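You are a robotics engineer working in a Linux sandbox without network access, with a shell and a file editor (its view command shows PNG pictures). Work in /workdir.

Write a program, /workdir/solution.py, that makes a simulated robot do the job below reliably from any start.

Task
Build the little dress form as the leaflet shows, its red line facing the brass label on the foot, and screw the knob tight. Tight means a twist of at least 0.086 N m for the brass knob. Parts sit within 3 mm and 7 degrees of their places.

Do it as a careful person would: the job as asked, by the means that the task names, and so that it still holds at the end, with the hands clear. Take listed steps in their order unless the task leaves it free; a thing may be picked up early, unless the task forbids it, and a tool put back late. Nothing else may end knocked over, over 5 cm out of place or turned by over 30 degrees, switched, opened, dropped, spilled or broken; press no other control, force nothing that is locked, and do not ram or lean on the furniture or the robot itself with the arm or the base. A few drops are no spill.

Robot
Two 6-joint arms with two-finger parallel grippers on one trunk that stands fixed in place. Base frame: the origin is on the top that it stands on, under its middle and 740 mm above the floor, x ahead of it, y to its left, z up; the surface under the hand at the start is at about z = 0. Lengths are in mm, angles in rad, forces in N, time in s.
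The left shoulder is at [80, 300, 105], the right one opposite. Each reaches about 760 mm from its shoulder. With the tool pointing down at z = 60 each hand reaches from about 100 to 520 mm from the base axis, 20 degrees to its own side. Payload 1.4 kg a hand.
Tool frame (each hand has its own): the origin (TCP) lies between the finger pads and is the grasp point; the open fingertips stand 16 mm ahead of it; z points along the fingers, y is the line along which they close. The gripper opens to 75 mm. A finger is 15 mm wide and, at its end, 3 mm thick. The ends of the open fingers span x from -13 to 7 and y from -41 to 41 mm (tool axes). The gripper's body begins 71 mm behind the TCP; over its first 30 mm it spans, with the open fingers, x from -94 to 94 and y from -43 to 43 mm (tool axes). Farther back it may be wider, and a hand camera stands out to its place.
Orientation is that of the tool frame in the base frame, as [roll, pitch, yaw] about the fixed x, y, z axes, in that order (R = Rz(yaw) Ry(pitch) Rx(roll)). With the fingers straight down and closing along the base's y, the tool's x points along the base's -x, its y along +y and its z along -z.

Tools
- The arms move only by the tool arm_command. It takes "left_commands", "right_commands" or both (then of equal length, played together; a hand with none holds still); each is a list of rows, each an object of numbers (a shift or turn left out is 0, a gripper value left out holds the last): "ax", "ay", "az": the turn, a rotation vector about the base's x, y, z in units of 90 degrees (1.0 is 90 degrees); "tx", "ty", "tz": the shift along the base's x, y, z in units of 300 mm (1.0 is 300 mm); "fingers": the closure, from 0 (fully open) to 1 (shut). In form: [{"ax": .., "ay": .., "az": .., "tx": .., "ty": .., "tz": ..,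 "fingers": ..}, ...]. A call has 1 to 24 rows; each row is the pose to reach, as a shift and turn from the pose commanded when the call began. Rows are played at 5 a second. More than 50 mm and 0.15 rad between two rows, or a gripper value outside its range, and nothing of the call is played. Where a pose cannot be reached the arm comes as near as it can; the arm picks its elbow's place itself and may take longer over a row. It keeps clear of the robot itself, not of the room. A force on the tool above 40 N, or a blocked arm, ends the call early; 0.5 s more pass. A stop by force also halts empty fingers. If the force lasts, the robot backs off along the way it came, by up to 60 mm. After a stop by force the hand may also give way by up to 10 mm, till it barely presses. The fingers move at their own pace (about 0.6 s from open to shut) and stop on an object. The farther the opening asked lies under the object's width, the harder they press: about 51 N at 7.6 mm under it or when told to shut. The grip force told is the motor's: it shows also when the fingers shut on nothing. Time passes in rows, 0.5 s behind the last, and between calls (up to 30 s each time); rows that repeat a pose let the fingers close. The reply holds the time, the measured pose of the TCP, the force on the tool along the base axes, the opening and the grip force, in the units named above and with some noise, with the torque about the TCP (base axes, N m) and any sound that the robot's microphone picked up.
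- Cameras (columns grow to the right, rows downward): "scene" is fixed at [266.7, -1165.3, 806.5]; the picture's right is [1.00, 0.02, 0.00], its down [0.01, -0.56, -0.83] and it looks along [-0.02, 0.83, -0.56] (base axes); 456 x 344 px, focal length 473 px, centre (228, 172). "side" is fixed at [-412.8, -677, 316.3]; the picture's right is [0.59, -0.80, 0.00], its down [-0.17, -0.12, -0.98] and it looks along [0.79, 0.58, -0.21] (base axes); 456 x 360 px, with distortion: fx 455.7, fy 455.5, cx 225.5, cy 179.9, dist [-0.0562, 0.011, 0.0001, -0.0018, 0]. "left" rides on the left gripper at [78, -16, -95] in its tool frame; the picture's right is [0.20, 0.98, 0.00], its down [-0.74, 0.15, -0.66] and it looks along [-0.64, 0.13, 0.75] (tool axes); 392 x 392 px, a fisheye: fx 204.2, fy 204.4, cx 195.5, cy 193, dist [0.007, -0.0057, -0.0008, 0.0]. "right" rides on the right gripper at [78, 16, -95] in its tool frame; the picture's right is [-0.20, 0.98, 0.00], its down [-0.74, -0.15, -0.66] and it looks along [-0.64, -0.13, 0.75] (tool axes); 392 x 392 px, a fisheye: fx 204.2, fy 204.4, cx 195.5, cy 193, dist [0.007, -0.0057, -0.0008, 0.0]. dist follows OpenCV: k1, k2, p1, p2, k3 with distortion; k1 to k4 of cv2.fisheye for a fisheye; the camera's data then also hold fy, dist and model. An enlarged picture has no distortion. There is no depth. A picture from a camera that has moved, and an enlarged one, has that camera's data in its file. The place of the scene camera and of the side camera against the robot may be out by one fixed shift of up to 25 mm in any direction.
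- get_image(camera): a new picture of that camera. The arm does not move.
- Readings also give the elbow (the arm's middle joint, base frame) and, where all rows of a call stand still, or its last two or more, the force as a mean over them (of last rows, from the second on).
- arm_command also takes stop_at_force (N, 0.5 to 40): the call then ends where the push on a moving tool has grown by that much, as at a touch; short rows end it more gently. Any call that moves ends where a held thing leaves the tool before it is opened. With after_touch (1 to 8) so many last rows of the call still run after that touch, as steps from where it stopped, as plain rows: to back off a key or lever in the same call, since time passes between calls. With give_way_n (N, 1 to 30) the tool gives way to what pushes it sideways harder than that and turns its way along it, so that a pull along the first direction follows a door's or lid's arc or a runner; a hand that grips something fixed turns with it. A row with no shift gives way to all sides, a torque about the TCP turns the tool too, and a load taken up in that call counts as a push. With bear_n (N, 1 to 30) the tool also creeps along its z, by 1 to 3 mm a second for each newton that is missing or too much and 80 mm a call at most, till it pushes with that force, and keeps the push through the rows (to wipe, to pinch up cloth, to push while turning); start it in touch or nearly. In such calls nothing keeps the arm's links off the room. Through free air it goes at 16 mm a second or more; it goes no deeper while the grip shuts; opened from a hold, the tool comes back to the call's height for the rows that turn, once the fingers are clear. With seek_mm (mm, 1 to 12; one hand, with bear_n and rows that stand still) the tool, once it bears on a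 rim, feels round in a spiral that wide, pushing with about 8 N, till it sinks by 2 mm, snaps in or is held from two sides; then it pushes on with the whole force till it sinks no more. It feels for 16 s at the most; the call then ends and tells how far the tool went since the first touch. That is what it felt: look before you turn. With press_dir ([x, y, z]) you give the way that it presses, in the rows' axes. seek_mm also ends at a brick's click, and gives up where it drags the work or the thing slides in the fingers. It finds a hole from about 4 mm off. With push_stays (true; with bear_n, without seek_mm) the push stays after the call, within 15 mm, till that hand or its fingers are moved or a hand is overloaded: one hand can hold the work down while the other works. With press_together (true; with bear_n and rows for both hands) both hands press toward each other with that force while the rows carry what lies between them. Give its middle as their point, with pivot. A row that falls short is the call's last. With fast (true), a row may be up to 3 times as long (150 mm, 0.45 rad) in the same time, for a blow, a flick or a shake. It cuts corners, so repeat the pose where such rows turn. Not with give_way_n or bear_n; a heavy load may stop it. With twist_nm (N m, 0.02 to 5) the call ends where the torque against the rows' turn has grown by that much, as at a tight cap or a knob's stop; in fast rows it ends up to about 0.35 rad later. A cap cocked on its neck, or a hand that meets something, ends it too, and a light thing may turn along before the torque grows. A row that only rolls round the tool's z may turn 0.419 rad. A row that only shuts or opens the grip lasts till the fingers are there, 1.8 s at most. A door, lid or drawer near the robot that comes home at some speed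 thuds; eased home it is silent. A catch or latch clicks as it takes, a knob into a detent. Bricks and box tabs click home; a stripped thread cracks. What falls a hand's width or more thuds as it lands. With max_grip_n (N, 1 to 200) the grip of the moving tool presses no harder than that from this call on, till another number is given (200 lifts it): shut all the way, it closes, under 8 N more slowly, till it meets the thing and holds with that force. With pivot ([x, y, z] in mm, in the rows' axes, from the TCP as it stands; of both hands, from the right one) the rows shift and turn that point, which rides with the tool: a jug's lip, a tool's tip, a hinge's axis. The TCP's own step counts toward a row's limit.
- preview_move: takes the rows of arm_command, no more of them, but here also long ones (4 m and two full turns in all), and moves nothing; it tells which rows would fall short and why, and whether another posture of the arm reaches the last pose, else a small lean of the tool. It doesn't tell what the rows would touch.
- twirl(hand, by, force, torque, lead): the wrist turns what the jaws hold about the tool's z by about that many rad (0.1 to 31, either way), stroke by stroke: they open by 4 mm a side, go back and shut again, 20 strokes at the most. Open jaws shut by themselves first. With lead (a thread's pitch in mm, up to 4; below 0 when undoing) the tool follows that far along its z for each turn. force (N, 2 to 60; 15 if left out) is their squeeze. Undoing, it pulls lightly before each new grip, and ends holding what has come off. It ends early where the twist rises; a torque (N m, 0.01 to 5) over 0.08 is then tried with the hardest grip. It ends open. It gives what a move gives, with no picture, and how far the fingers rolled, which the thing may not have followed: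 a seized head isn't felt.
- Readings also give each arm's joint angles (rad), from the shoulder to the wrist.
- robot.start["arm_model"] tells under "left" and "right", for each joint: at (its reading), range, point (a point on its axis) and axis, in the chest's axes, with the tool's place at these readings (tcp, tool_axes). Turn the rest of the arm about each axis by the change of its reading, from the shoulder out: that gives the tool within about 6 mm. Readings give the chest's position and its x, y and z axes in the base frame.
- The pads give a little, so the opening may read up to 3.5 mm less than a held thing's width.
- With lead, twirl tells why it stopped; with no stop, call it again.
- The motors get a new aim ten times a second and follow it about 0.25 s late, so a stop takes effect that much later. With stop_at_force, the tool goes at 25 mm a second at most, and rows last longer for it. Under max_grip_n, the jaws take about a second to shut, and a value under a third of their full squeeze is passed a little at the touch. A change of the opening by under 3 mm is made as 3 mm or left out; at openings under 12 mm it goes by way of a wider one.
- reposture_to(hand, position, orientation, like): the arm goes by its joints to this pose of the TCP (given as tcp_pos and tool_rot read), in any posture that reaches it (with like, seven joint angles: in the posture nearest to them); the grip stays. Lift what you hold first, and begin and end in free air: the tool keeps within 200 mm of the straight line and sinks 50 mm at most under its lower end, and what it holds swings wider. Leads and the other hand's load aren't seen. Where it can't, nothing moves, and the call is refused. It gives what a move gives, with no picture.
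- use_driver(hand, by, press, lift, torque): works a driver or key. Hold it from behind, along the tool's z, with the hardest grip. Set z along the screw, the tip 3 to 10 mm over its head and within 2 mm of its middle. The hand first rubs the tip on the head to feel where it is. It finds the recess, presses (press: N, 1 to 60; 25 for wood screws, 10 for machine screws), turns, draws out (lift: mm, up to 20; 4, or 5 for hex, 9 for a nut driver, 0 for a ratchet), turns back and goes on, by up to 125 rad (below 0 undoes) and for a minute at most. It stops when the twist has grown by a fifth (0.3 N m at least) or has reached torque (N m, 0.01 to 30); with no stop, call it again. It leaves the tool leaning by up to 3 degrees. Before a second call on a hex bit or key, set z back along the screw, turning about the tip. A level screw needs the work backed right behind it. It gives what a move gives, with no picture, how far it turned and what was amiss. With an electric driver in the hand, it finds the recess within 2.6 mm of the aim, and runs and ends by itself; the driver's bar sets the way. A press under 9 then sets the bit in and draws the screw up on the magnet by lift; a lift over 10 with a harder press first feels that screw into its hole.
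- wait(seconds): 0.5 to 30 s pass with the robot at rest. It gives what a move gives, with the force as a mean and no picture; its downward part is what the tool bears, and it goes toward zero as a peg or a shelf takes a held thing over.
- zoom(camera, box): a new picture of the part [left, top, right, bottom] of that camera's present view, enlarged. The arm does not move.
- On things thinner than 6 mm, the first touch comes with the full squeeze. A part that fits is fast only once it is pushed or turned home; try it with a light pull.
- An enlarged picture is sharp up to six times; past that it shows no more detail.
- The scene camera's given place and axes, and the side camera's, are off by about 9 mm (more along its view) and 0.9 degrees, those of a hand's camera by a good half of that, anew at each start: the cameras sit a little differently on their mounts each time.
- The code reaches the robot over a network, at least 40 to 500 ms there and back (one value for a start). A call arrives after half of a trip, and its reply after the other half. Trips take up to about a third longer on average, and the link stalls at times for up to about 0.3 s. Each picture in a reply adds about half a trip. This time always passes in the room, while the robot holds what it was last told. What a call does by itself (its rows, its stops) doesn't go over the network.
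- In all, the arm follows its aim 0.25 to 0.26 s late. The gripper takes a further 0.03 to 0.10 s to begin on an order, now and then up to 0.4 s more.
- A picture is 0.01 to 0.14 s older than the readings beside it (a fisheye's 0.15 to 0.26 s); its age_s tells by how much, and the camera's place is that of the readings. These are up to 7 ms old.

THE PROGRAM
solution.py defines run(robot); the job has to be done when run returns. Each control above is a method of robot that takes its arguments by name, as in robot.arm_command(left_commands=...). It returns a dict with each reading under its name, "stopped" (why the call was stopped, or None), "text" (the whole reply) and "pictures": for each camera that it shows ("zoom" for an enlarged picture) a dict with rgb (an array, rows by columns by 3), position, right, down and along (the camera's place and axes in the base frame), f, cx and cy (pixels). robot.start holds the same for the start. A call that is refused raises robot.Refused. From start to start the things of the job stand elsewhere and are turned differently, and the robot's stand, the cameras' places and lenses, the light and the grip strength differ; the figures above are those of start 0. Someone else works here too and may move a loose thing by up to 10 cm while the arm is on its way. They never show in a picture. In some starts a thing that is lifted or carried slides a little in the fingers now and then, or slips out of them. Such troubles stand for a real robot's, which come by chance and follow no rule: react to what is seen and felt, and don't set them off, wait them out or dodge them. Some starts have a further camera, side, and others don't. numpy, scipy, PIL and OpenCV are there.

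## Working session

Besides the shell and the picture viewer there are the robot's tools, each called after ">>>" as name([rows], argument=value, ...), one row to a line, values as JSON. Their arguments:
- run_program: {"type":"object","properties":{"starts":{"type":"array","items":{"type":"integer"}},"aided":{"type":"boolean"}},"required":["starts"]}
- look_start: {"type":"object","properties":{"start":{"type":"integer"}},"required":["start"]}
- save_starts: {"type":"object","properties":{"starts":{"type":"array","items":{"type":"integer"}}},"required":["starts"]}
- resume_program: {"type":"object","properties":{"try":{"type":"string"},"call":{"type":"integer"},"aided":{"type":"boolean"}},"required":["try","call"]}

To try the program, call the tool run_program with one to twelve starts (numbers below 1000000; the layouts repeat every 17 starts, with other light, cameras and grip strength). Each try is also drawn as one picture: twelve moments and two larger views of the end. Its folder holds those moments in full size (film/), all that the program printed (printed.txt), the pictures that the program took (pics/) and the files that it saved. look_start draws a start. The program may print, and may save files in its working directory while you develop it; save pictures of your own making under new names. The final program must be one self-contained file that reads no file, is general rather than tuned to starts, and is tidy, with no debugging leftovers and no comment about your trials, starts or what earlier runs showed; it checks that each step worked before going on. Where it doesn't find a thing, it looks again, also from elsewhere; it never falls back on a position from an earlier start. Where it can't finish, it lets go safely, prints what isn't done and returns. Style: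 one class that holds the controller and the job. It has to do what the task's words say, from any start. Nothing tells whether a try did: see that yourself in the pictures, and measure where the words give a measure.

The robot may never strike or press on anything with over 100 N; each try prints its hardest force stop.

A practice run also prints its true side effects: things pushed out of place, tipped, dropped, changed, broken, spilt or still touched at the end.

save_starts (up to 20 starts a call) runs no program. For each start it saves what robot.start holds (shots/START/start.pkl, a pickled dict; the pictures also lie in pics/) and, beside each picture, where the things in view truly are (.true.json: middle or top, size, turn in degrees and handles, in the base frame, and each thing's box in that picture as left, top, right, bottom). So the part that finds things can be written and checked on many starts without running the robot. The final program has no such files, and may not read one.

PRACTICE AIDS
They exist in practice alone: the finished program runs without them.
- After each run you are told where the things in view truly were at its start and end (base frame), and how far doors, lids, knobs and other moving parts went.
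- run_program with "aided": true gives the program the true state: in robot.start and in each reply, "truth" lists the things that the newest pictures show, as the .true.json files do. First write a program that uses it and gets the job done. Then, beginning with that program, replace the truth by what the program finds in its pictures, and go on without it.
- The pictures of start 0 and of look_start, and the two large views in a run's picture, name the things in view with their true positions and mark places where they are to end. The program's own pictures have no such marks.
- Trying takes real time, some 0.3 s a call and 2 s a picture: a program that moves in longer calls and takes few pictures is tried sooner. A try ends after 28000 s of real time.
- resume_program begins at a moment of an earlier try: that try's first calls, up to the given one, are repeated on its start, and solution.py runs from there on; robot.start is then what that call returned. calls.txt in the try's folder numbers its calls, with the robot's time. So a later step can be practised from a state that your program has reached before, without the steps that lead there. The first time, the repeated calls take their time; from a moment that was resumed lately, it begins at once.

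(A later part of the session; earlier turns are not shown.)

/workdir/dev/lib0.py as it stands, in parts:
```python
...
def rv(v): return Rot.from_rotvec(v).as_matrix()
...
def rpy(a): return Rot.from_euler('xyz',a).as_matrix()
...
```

View /workdir/v/a.png

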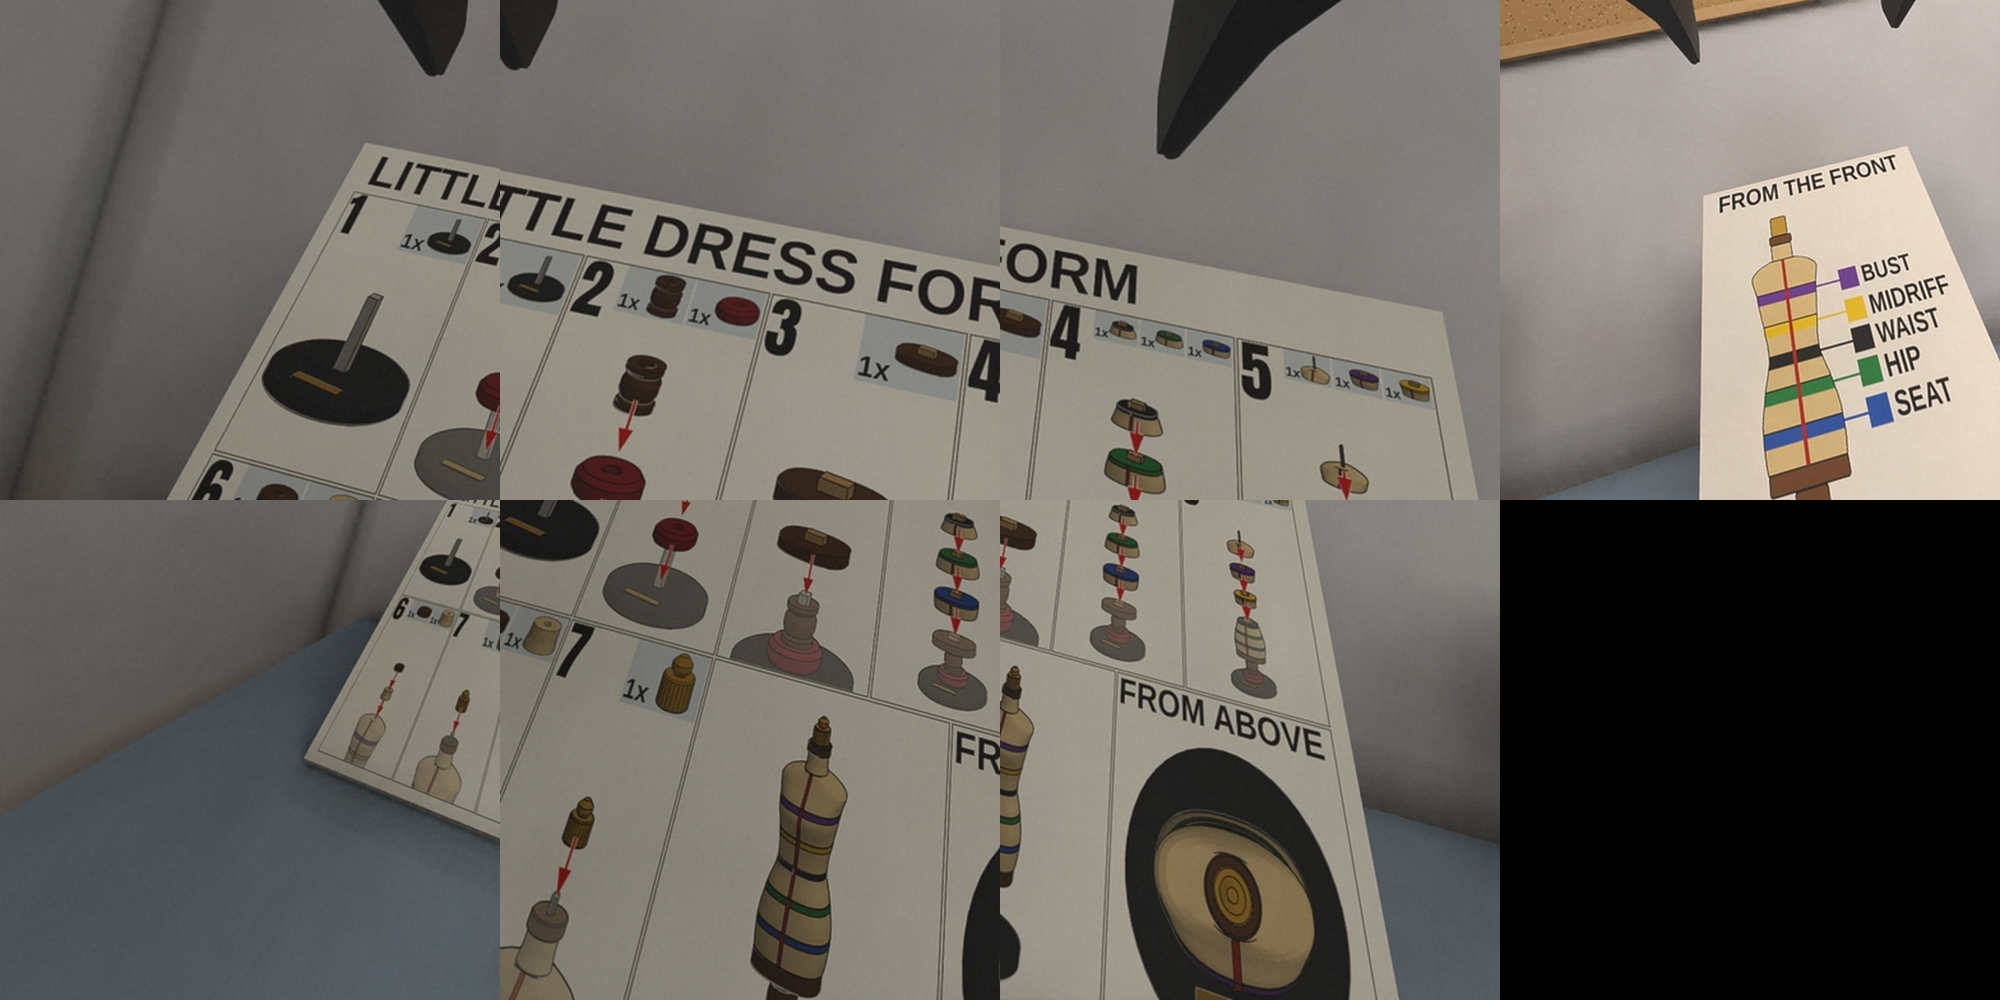

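```bash
cd /workdir && cat > k1.py <<'E'
import pickle,numpy as np
exec(open('dev/lib0.py').read())
np.set_printoptions(precision=4, suppress=True, linewidth=160)
for s in (0,1,5):
  st=pickle.load(open(f'shots/{s}/start.pkl','rb'))
  for h in('left','right'):
    m=st['arm_model'][h]
    idx=[0,1,3,4,5,6]
    at=np.array(m['at'])[idx];P=np.array(m['point'])[idx];A=np.array(m['axis'])[idx]
    # go to reference q0
    q0=np.array([0,0,np.pi/2,np.pi/2,np.pi/2,0])
    T=np.eye(4);Ps=[];As=[]
    for i in range(6):
        a=A[i]/np.linalg.norm(A[i])
        Ps.append(T[:3,:3]@P[i]+T[:3,3]);As.append(T[:3,:3]@a)
        R=rv(a*(q0[i]-at[i]));Ti=np.eye(4);Ti[:3,:3]=R;Ti[:3,3]=P[i]-R@P[i];T=T@Ti
    print(s,h,st['chest position'],st['chest axes']);print(np.c_[np.array(Ps),np.array(As)])
    print(T[:3,:3]@m['tcp']+T[:3,3]);print(T[:3,:3]@np.array(m['tool_axes']).T)
    p=np.array(st[h+'_tcp_pos']);R=rpy(st[h+'_tool_rot']);c=st['pictures'][h]
    print('cam',R.T@(c['position']-p),(R.T@np.array([c['right'],c['down'],c['along']]).T).T.ravel())
E
python3 k1.py
```

```text
0 left [-0.0, -0.1, 105.1] [[1.0, 0.0, 0.0], [0.0, 1.0, 0.0], [0.0, 0.0, 1.0]]
[[ 60.     300.     -40.9      0.       0.      -1.    ]
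 [ 80.001  300.0094  -0.       0.0001   1.       0.    ]
 [ 79.9508 299.9999 264.0714   0.0001   1.      -0.    ]
 [324.9658 299.9415 324.0569   0.0001   1.      -0.    ]
 [364.4838 299.9466 250.0871   1.      -0.0001   0.0001]
 [324.9712 299.9742 214.7489  -0.0001   0.       1.    ]]
[280.9224 299.9935  83.7445]
[[-1.     -0.      0.0001]
 [-0.      1.     -0.    ]
 [-0.      0.     -1.    ]]
cam [ 77.2011 -15.9294 -94.5931] [ 0.2036  0.979  -0.0019 -0.7381  0.1522 -0.6573 -0.6432  0.1353  0.7536]
0 right [-0.0, -0.1, 105.1] [[1.0, 0.0, 0.0], [0.0, 1.0, 0.0], [0.0, 0.0, 1.0]]
[[  60.     -300.      -40.9       0.        0.        1.    ]
 [  80.001  -299.992    -0.        0.        1.        0.    ]
 [  79.9602 -299.9922  263.9758    0.        1.       -0.    ]
 [ 324.9481 -300.0066  324.0386    0.        1.       -0.    ]
 [ 364.4568 -299.9715  250.0233   -1.       -0.        0.0001]
 [ 324.9644 -300.012   214.7154   -0.0001    0.       -1.    ]]
[ 281.0194 -300.0131   83.6883]
[[-1.     -0.     -0.0001]
 [-0.      1.      0.    ]
 [ 0.      0.     -1.    ]]
cam [ 77.7381  15.9959 -94.9546] [-0.2033  0.9791 -0.0022 -0.7376 -0.1546 -0.6572 -0.6439 -0.132   0.7536]
1 left [0.0, -0.0, 104.9] [[1.0, 0.0, 0.0], [0.0, 1.0, 0.0], [0.0, 0.0, 1.0]]
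[[ 60.     300.     -40.9      0.       0.      -1.    ]
 [ 80.001  299.9816   0.       0.       1.       0.    ]
 [ 79.9939 300.0035 264.0706   0.       1.       0.    ]
 [324.9736 299.9919 324.0394   0.       1.       0.    ]
 [364.5003 300.0442 250.0223   1.      -0.       0.0002]
 [324.9451 300.0452 214.732   -0.0002   0.0001   1.    ]]
[281.0353 299.9965  83.7837]
[[-1.0001  0.0001  0.0002]
 [ 0.0001  1.     -0.0001]
 [-0.0001 -0.     -1.    ]]
cam [ 77.8713 -15.5815 -94.6894] [ 0.2044  0.9789  0.0025 -0.7369  0.1555 -0.6579 -0.6443  0.1327  0.7531]
1 right [0.0, -0.0, 104.9] [[1.0, 0.0, 0.0], [0.0, 1.0, 0.0], [0.0, 0.0, 1.0]]
[[  60.     -300.      -40.9       0.        0.        1.    ]
 [  80.001  -299.9816    0.       -0.        1.        0.    ]
 [  79.9758 -299.9336  264.0518   -0.        1.        0.    ]
 [ 324.9598 -299.9174  324.0316   -0.        1.       -0.    ]
 [ 364.4717 -299.9642  250.0166   -1.       -0.        0.0001]
 [ 324.9894 -300.0007  214.7133   -0.0001   -0.0001   -1.    ]]
[ 281.0047 -300.0116   83.7033]
[[-1.     -0.0001 -0.0001]
 [-0.0001  1.     -0.0001]
 [ 0.     -0.     -1.    ]]
cam [ 77.5723  15.6311 -94.6589] [-0.2017  0.9795  0.0018 -0.7378 -0.1506 -0.658  -0.6442 -0.134   0.753 ]
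5 left [-0.0, 0.1, 105.0] [[1.0, 0.0, 0.0], [0.0, 1.0, 0.0], [0.0, 0.0, 1.0]]
[[ 60.     300.     -40.9      0.       0.      -1.    ]
 [ 80.001  299.9816   0.       0.       1.       0.    ]
 [ 80.0039 299.9999 263.9913   0.       1.      -0.    ]
 [324.9752 299.9901 324.0084   0.       1.      -0.    ]
 [364.5404 300.0424 250.0119   1.      -0.       0.0001]
 [325.0045 299.999  214.6999  -0.0001  -0.0001   1.    ]]
[281.0643 300.0479  83.7248]
[[-1.     -0.0001  0.0001]
 [-0.0001  1.      0.0001]
 [-0.0001  0.0001 -1.    ]]
cam [ 78.3384 -16.7577 -94.4178] [ 0.2016  0.9795  0.0002 -0.7384  0.1521 -0.657  -0.6435  0.1323  0.7539]
5 right [-0.0, 0.1, 105.0] [[1.0, 0.0, 0.0], [0.0, 1.0, 0.0], [0.0, 0.0, 1.0]]
[[  60.     -300.      -40.9       0.        0.        1.    ]
 [  80.0009 -299.9466    0.        0.        1.        0.    ]
 [  80.0087 -299.9927  264.0024    0.        1.        0.    ]
 [ 325.0599 -299.9367  323.9885    0.        1.        0.    ]
 [ 364.4921 -300.0146  249.9845   -1.        0.        0.0001]
 [ 325.0106 -300.038   214.7621   -0.        0.0001   -1.    ]]
[ 281.0094 -299.996    83.7124]
[[-1.     -0.     -0.    ]
 [ 0.      1.      0.0001]
 [ 0.0001  0.0001 -1.    ]]
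cam [ 78.5983  16.8653 -94.6656] [-0.2032  0.9792  0.0019 -0.7379 -0.1518 -0.6577 -0.6438 -0.1349  0.7532]
```

```bash
cd /workdir && cat > dev/lib0.py <<'E'
import numpy as np, pickle, time, cv2
from scipy.spatial.transform import Rotation as Rot
np.set_printoptions(precision=2, suppress=True, linewidth=160)
def rv(v): return cv2.Rodrigues(np.asarray(v,float))[0]
def lg(R): return Rot.from_matrix(R).as_rotvec()
def rpy(a): return Rot.from_euler('xyz',a).as_matrix()
DOWN=np.diag([-1.,1,-1])
def toolR(yaw,tilt,roll=0):
    return rv([0,0,np.radians(yaw)])@rv([0,-np.radians(tilt),0])@DOWN@rv([0,0,np.radians(roll)])
SG={'left':1,'right':-1}
Q0=np.array([0,0,np.pi/2,np.pi/2,np.pi/2,0])
LO=np.array([-2.583,-1.536,0.035,-1.536,0.035,-2.059]);HI=np.array([3.019,2.059,3.054,1.536,3.107,2.059])
def chain(h):
    s=SG[h]
    P=np.array([[60,300*s,64],[80,300*s,105],[80,300*s,369],[325,300*s,429],[325,300*s,355],[325,300*s,319.7]],float)
    A=np.array([[0,0,-s],[0,1,0],[0,1,0],[0,1,0],[s,0,0],[0,0,s]],float)
    return P,A,np.array([281,300*s,188.7])
def fk(h,q,full=False):
    P,A,t=chain(h);R=np.eye(3);p=np.zeros(3);Ps=[];As=[]
    for i in range(6):
        Ps.append(R@P[i]+p);As.append(R@A[i])
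        Ri=rv(A[i]*(q[i]-Q0[i]));p=p+R@(P[i]-Ri@P[i]);R=R@Ri
    if full: return R@t+p,R@DOWN,np.array(Ps),np.array(As)
    return R@t+p,R@DOWN
def ik(h,p,R):
    s=SG[h];M=R@DOWN
    W=np.asarray(p,float)+M@np.array([44,0,166.3])-[60,300*s,105]
    az=np.arctan2(W[1],W[0]);N=rv([0,0,-az])@M
    b=np.arcsin(np.clip(-N[1,2],-1,1));ph=np.arctan2(N[0,2],N[2,2]);c=np.arctan2(N[1,0],N[1,1])
    r=np.hypot(W[0],W[1])-20+74*np.sin(ph);z=W[2]+74*np.cos(ph)
    L1,L2=264,np.hypot(245,60);d=np.hypot(r,z)
    if d>L1+L2 or d<20: return None
    e=np.arccos((d*d-L1*L1-L2*L2)/(2*L1*L2))
    q2=np.arctan2(r,z)-np.arctan2(L2*np.sin(e),L1+L2*np.cos(e));q3=e+np.arctan2(60,245)
    return np.array([-s*az,q2,q3,ph+np.pi-q2-q3,np.pi/2+s*b,s*c])
def margin(q): return -9 if q is None else min((q-LO).min(),(HI-q).min())
class Bot:
    def __init__(s,robot):
        s.r=robot; s.last=robot.start
        s.cmd={h:s.pose(h) for h in('left','right')}
        s.log=[]
    def pose(s,h):
        return np.array(s.last[h+'_tcp_pos'],float), rpy(s.last[h+'_tool_rot'])
    def q(s,h): return np.array(s.last[h+'_joint angles'])[[0,1,3,4,5,6]]
    def rec(s,tag,r):
        d={k:v for k,v in r.items() if k!='text'}
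        d['tag']=tag; d['cmd']={h:(p.copy(),R.copy()) for h,(p,R) in s.cmd.items()}
        d['state']={k:v for k,v in s.last.items() if k not in('text','pictures')}
        s.log.append(d)
    def save(s): pickle.dump(s.log,open('log.pkl','wb'))
    def move(s,h,p=None,R=None,fingers=None,step=40,ang=0.14,hold=0,verbose=False,**kw):
        p0,R0=s.cmd[h]
        p=p0 if p is None else np.array(p,float); R=R0 if R is None else R
        w=lg(R@R0.T); n=max(1,int(np.ceil(max(np.linalg.norm(p-p0)/step,np.linalg.norm(w)/ang))))
        k=0
        while k<n:
            m=min(24-hold,n-k); rows=[]
            for i in list(range(1,m+1))+[m]*hold:
                d=(p-p0)*i/n/300; a=w*i/n/(np.pi/2)
                row=dict(tx=d[0],ty=d[1],tz=d[2],ax=a[0],ay=a[1],az=a[2])
                if fingers is not None: row['fingers']=fingers
                rows.append({k_:float(v) for k_,v in row.items()})
            s.last=s.r.arm_command(**{h+'_commands':rows},**kw); k+=m
            s.cmd[h]=(p0+(p-p0)*k/n, rv(w*k/n)@R0)
            s.rec('move',s.last)
            if verbose: print(s.last['text'])
            if s.last['stopped']: print('STOP',s.last['stopped']); break
        return s.last
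    def err(s,h):
        p,R=s.pose(h); return p-s.cmd[h][0], np.degrees(lg(R@s.cmd[h][1].T))
    def img(s,cam,tag=''):
        r=s.r.get_image(camera=cam); s.rec('img:'+cam+':'+tag,r); return r['pictures'][cam]
    def zoom(s,cam,box,tag=''):
        r=s.r.zoom(camera=cam,box=[float(b) for b in box]); s.rec('zoom:'+cam+':'+tag,r); return r['pictures']['zoom']
def proj(c,X):
    Y=(np.atleast_2d(X)-c['position'])@np.array([c['right'],c['down'],c['along']]).T
    if c.get('model')=='fisheye':
        r=np.hypot(Y[:,0],Y[:,1])+1e-9;t=np.arctan2(r,Y[:,2]);k=c['dist']
        t=t*(1+k[0]*t**2+k[1]*t**4+k[2]*t**6+k[3]*t**8)/r
        return np.c_[c['f']*Y[:,0]*t+c['cx'],c['fy']*Y[:,1]*t+c['cy']]
    return np.c_[c['f']*Y[:,0]/Y[:,2]+c['cx'],c['f']*Y[:,1]/Y[:,2]+c['cy']]
E
cat > k1.py <<'E'
exec(open('dev/lib0.py').read())
np.set_printoptions(precision=3, suppress=True, linewidth=160)
L=pickle.load(open('runs/003_start0/log.pkl','rb'))
for d in L:
    if d['tag']=='move':
        for h in SG:
            q=np.array(d[h+'_joint angles'])[[0,1,3,4,5,6]];p,R=fk(h,q)
            print(h,p-d[h+'_tcp_pos'],lg(R@rpy(d[h+'_tool_rot']).T),ik(h,d[h+'_tcp_pos'],rpy(d[h+'_tool_rot']))-q, q-ik(h,*d['cmd'][h]))
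for z in (60,100,140,180,220,260,300,340):
    s=''
    for r in range(100,750,50):
        ok=[t for t in range(0,100,2) if margin(ik('left',[60+r,300,z],toolR(0,t)))>0.05]
        s+=' %7s'%('%d-%d'%(ok[0],ok[-1]) if ok else '-')
    print('%3d'%z,s)
print('   ',''.join(' %7d'%r for r in range(100,750,50)))
E
python3 k1.py
```

```text
left [ 0.08   0.351 -0.316] [ 0.001 -0.     0.001] [ 0.001  0.001 -0.002  0.002 -0.001  0.   ] [-0.008 -0.    -0.012  0.01  -0.017 -0.021]
right [ 0.117 -0.035  0.086] [-0.    -0.001 -0.   ] [ 0.     0.001 -0.001  0.001 -0.    -0.   ] [ 0.001 -0.001  0.001 -0.001  0.     0.001]
left [ 0.155 -0.161 -0.268] [ 0.001  0.    -0.   ] [-0.001 -0.001 -0.     0.001 -0.001 -0.001] [-0.006 -0.    -0.01   0.01  -0.008 -0.012]
right [0.138 0.117 0.466] [-0.001 -0.003  0.001] [-0.001  0.001  0.     0.001 -0.001  0.   ] [-0.011 -0.008 -0.014  0.012 -0.019 -0.017]
left [-0.021 -0.142  0.21 ] [-0.002 -0.001 -0.   ] [ 0.     0.001  0.    -0.     0.002  0.001] [ 0.014 -0.005 -0.011 -0.016  0.015  0.005]
right [0.012 0.177 0.283] [ 0.    -0.002  0.001] [-0.001  0.001 -0.     0.001 -0.     0.   ] [-0.011 -0.008 -0.012  0.012 -0.016 -0.013]
left [ 0.463 -0.095 -0.575] [ 0.001  0.001 -0.002] [ 0.001 -0.001 -0.001  0.002  0.002  0.002] [-0.007  0.012 -0.011  0.049 -0.01   0.011]
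right [ 0.251  0.163 -0.014] [-0.    -0.001 -0.   ] [-0.001 -0.    -0.     0.001 -0.001 -0.001] [-0.01  -0.006 -0.012  0.012 -0.016 -0.013]
 60     0-42    0-52    0-64    0-64    0-70    0-84    0-86    2-88   12-92   24-96   34-98   46-98   58-98
100     0-48    0-58    0-68    0-74    0-78    0-90    0-92    8-94   16-96   28-98   38-98   50-98   62-98
140     4-50    0-62    0-74    0-84    0-86    2-96    6-98   14-98   22-98   32-98   42-98   52-98   64-98
180    22-50   10-70    6-80    4-94    6-96   10-98   14-98   20-98   28-98   38-98   46-98   58-98   70-98
220    34-50   22-74   16-86   14-98   14-98   16-98   20-98   26-98   34-98   42-98   52-98   62-98   74-98
260    44-50   34-74   26-94   24-98   24-98   24-98   28-98   32-98   40-98   48-98   58-98   68-98   80-98
300        -   42-74   36-98   32-98   32-98   32-98   36-98   40-98   48-98   56-98   64-98   74-98   86-98
340        -   50-74   44-98   40-98   40-98   40-98   44-98   48-98   56-98   62-98   70-98   80-98   92-98
         100     150     200     250     300     350     400     450     500     550     600     650     700
```

```bash
cd /workdir && cat >> dev/lib0.py <<'E'
def jmove(b,h,q1,fingers=None,speed=1.0,hold=0,**kw):
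    p0,R0=b.cmd[h];q0=ik(h,p0,R0)
    n=1
    while True:
        Ps=[fk(h,q0+(q1-q0)*i/n) for i in range(n+1)]
        if all(np.linalg.norm(a[0]-c[0])<45*speed and np.linalg.norm(lg(a[1]@c[1].T))<.14*speed for a,c in zip(Ps,Ps[1:])): break
        n+=1
    return path(b,h,Ps[1:]+Ps[-1:]*hold,fingers,**kw)
def path(b,h,Ps,fingers=None,**kw):
    while Ps:
        p0,R0=b.cmd[h];rows=[]
        for p,R in Ps[:24]:
            d=(p-p0)/300;a=lg(R@R0.T)/(np.pi/2)
            row=dict(tx=d[0],ty=d[1],tz=d[2],ax=a[0],ay=a[1],az=a[2])
            if fingers is not None: row['fingers']=fingers
            rows.append({k_:float(v) for k_,v in row.items()})
        b.last=b.r.arm_command(**{h+'_commands':rows},**kw)
        b.cmd[h]=Ps[:24][-1];Ps=Ps[24:];b.rec('move',b.last)
        if b.last['stopped']: print('STOP',b.last['stopped']); break
    return b.last
def viewpose(h,T,az,el,d,beta=15):
    R=toolR(az,90-el-beta)
    ray=toolR(az,90-el)[:,2]
    C=np.array(T)-d*ray
    return C-R@[78,-16*SG[h],-95],R,C
PARK={h:ik(h,[250,400*SG[h],250],toolR(30*SG[h],30)) for h in SG}
E
cat > dev/e1.py <<'E'
def run(robot):
    b=Bot(robot)
    T={t['name']:t for t in robot.start['truth']} if isinstance(robot.start['truth'],list) else {t['name']:t for t in robot.start['truth']['things']}
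    print(robot.start['truth'])
    t0=time.time()
    for h in SG: b.move(h,b.cmd[h][0]+[-80,0,110],toolR(0,25)); jmove(b,h,PARK[h])
    for h in SG:
        for n,t in T.items():
            if n in('leaflet','figure card'): continue
            c=np.array(t['centre'])
            if c[1]*SG[h]<-130: continue
            az0=np.degrees(np.arctan2(c[1]-300*SG[h],c[0]-60))
            cnt=0
            for daz,el in((-80,45),(-40,25),(0,80),(0,40),(40,25),(80,45)):
                d=max(150,110/np.sin(np.radians(el))-c[2])
                if n=='iron foot': d+=60
                for ddz in (0,1,2):
                    az=az0+daz*(1-.25*ddz)
                    p,R,C=viewpose(h,c,az,el,d)
                    q=ik(h,p,R)
                    W=p+R@[-44,0,-166]
                    ok=margin(q)>.06 and min(p[2]-16,C[2]-15)>(100 if abs(p[:2]-T['iron foot']['centre'][:2]).max()<100 else 60) and max(p[0],W[0]-60)<540 and np.hypot(C[0]-60,C[1]-300*SG[h])>130 and min(W[0],C[0])>100
                    if ok: break
                if not ok: continue
                p0,R0=b.cmd[h]
                qa=ik(h,p0,R0); 
                up=np.array([0,-.25,-.05,.1,0,0])
                try:
                    jmove(b,h,np.clip((qa+q)/2+up,LO+.05,HI-.05)); jmove(b,h,q,hold=2)
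                except robot.Refused as e: print('refused',e); continue
                im=b.img(h,n)
                u=proj(im,c)[0]; r=204*(max(t['size'])/2*1.1+18)/d
                r=max(r,33)
                u=np.clip(u,r,392-r)
                b.zoom(h,[u[0]-r,u[1]-r,u[0]+r,u[1]+r],n); cnt+=1
            print(h,n,cnt,time.time()-t0)
        jmove(b,h,PARK[h])
    b.save()
E
cat dev/lib0.py dev/e1.py > solution.py
```

```text
(no output)
```

>>> run_program(starts=[0], aided=true)

```text
start 0: the program ran to its end; ended at 261 s after 246 calls; force stops 0; side effects: none; picture: runs/005_start0/film.png
truly, at the start (base frame, mm): iron foot middle [349.0, -125.0, 42.0], turned 43.0 degrees; felt ring middle [518.0, -171.0, 9.0], turned -58.0 degrees; turned sleeve middle [225.0, -64.0, 18.0], turned 122.0 degrees; oval plate middle [243.0, 67.0, 11.0], turned -122.0 degrees; seat section middle [385.0, 365.0, 18.0], turned 20.0 degrees; hip section middle [407.0, -287.0, 19.0], turned 139.0 degrees; waist section middle [551.0, -76.0, 18.0], turned 98.0 degrees; midriff section middle [185.0, -246.0, 18.0], turned 168.0 degrees; bust section middle [465.0, 114.0, 20.0], turned -89.0 degrees; shoulder section middle [197.0, -402.0, 36.0], turned -118.0 degrees; neck section middle [334.0, 228.0, 9.0], turned 90.0 degrees; neck disc middle [510.0, 232.0, 5.0], turned 18.0 degrees; brass knob middle [377.0, -394.0, 11.0], turned -67.0 degrees; leaflet middle [655.0, 259.0, 133.0], turned -91.0 degrees; figure card middle [667.0, -283.0, 120.0], turned -93.0 degrees
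truly, at the end (base frame, mm): iron foot middle [349.0, -125.0, 42.0], turned 43.0 degrees; felt ring middle [518.0, -171.0, 9.0], turned -58.0 degrees; turned sleeve middle [225.0, -64.0, 18.0], turned 122.0 degrees; oval plate middle [243.0, 67.0, 11.0], turned -122.0 degrees; seat section middle [385.0, 365.0, 18.0], turned 20.0 degrees; hip section middle [407.0, -287.0, 19.0], turned 139.0 degrees; waist section middle [551.0, -76.0, 18.0], turned 98.0 degrees; midriff section middle [185.0, -246.0, 18.0], turned 168.0 degrees; bust section middle [465.0, 114.0, 20.0], turned -89.0 degrees; shoulder section middle [197.0, -402.0, 36.0], turned -118.0 degrees; neck section middle [334.0, 228.0, 9.0], turned 90.0 degrees; neck disc middle [510.0, 232.0, 5.0], turned 18.0 degrees; brass knob middle [377.0, -394.0, 11.0], turned -67.0 degrees; figure card middle [667.0, -283.0, 120.0], turned -93.0 degrees; leaflet middle [655.0, 259.0, 133.0], turned -91.0 degrees
[0.0, 18.0]}, {'name': 'turned sleeve', 'centre': [225.0, -64.0, 18.0], 'size': [32.0, 30.0, 36.0], 'yaw': 122.0, 'tilt': 0, 'foot_top_z': [0.0, 36.0]}, {'name': 'oval plate', 'centre': [243.0, 67.0, 11.0], 'size': [80.0, 54.0, 22.0], 'yaw': -122.0, 'tilt': 0, 'foot_top_z': [0.0, 22.0]}, {'name': 'seat section', 'centre': [385.0, 365.0, 18.0], 'size': [85.0, 58.0, 35.0], 'yaw': 20.0, 'tilt': 0, 'foot_top_z': [0.0, 35.0]}, {'name': 'hip section', 'centre': [407.0, -287.0, 19.0], 'size': [85.0, 58.0, 37.0], 'yaw': 139.0, 'tilt': 0, 'foot_top_z': [0.0, 37.0]}, {'name': 'waist section', 'centre': [551.0, -76.0, 18.0], 'size': [74.0, 52.0, 35.0], 'yaw': 98.0, 'tilt': 0, 'foot_top_z': [0.0, 35.0]}, {'name': 'midriff section', 'centre': [185.0, -246.0, 18.0], 'size': [66.0, 50.0, 35.0], 'yaw': 168.0, 'tilt': 0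, 'foot_top_z': [0.0, 35.0]}, {'name': 'bust section', 'centre': [465.0, 114.0, 20.0], 'size': [77.0, 58.0, 39.0], 'yaw': -89.0, 'tilt': 0, 'foot_top_z': [0.0, 39.0]}, {'name': 'shoulder section', 'centre': [197.0, -402.0, 36.0], 'size': [83.0, 55.0, 71.0], 'yaw': -118.0, 'tilt': 0, 'foot_top_z': [0.0, 71.0]}, {'name': 'neck section', 'centre': [334.0, 228.0, 9.0], 'size': [29.0, 29.0, 18.0], 'yaw': 90.0, 'tilt': 0, 'foot_top_z': [0.0, 18.0]}, {'name': 'neck disc', 'centre': [510.0, 232.0, 5.0], 'size': [31.0, 31.0, 10.0], 'yaw': 18.0, 'tilt': 0, 'foot_top_z': [0.0, 10.0]}, {'name': 'brass knob', 'centre': [377.0, -394.0, 11.0], 'size': [22.0, 22.0, 28.0], 'yaw': -67.0, 'tilt': 90, 'foot_top_z': [0.0, 22.0]}, {'name': 'leaflet', 'centre': [655.0, 259.0, 133.0], 'size': [420.0, 193.0, 265.0], 'yaw': -91.0, 'tilt': 0, 'foot_top_z': [0.0, 265.0]}, {'name': 'figure card', 'centre': [667.0, -283.0, 120.0], 'size': [240.0, 178.0, 239.0], 'yaw': -93.0, 'tilt': 0, 'foot_top_z': [0.0, 239.0]}]
left iron foot 5 11.086730003356934
left turned sleeve 4 17.0604727268219
left oval plate 2 20.29953694343567
left seat section 5 28.42342448234558
left waist section 2 32.3075315952301
left bust section 5 39.96779155731201
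left neck section 3 44.817015171051025
left neck disc 3 50.088484048843384
right iron foot 5 57.826268911361694
right felt ring 2 60.79297852516174
right turned sleeve 4 66.9137327671051
right oval plate 2 69.51854920387268
right hip section 5 77.13648962974548
right waist section 2 80.63286304473877
right midriff section 2 84.13460421562195
right bust section 3 88.34266591072083
right shoulder section 3 92.4213318824768
right brass knob 3 96.69241499900818
```

```bash
cd /workdir && cat > k2.py <<'E'
import pickle,numpy as np,cv2,sys
L=pickle.load(open('runs/005_start0/log.pkl','rb'))
Z=[d for d in L if d['tag'].startswith('zoom')]
def sheet(ims,cols,out,s=1):
    h=max(i.shape[0] for i in ims);w=max(i.shape[1] for i in ims)
    M=np.zeros((h*((len(ims)+cols-1)//cols),w*cols,3),np.uint8)
    for k,i in enumerate(ims): M[k//cols*h:k//cols*h+i.shape[0],k%cols*w:k%cols*w+i.shape[1]]=i
    cv2.imwrite(out,cv2.resize(M[...,::-1],None,fx=s,fy=s,interpolation=cv2.INTER_AREA))
def pick(names): return [d['pictures']['zoom']['rgb'][::-1,::-1] for n in names for d in Z if n in d['tag']]
sheet(pick(['seat','hip','bust','waist','midriff']),6,'v/a.png',.85)
sheet(pick(['shoulder','neck','knob','felt','sleeve','plate'])[:30],6,'v/b.png',.85)
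E
python3 k2.py
```

```text
(no output)
```

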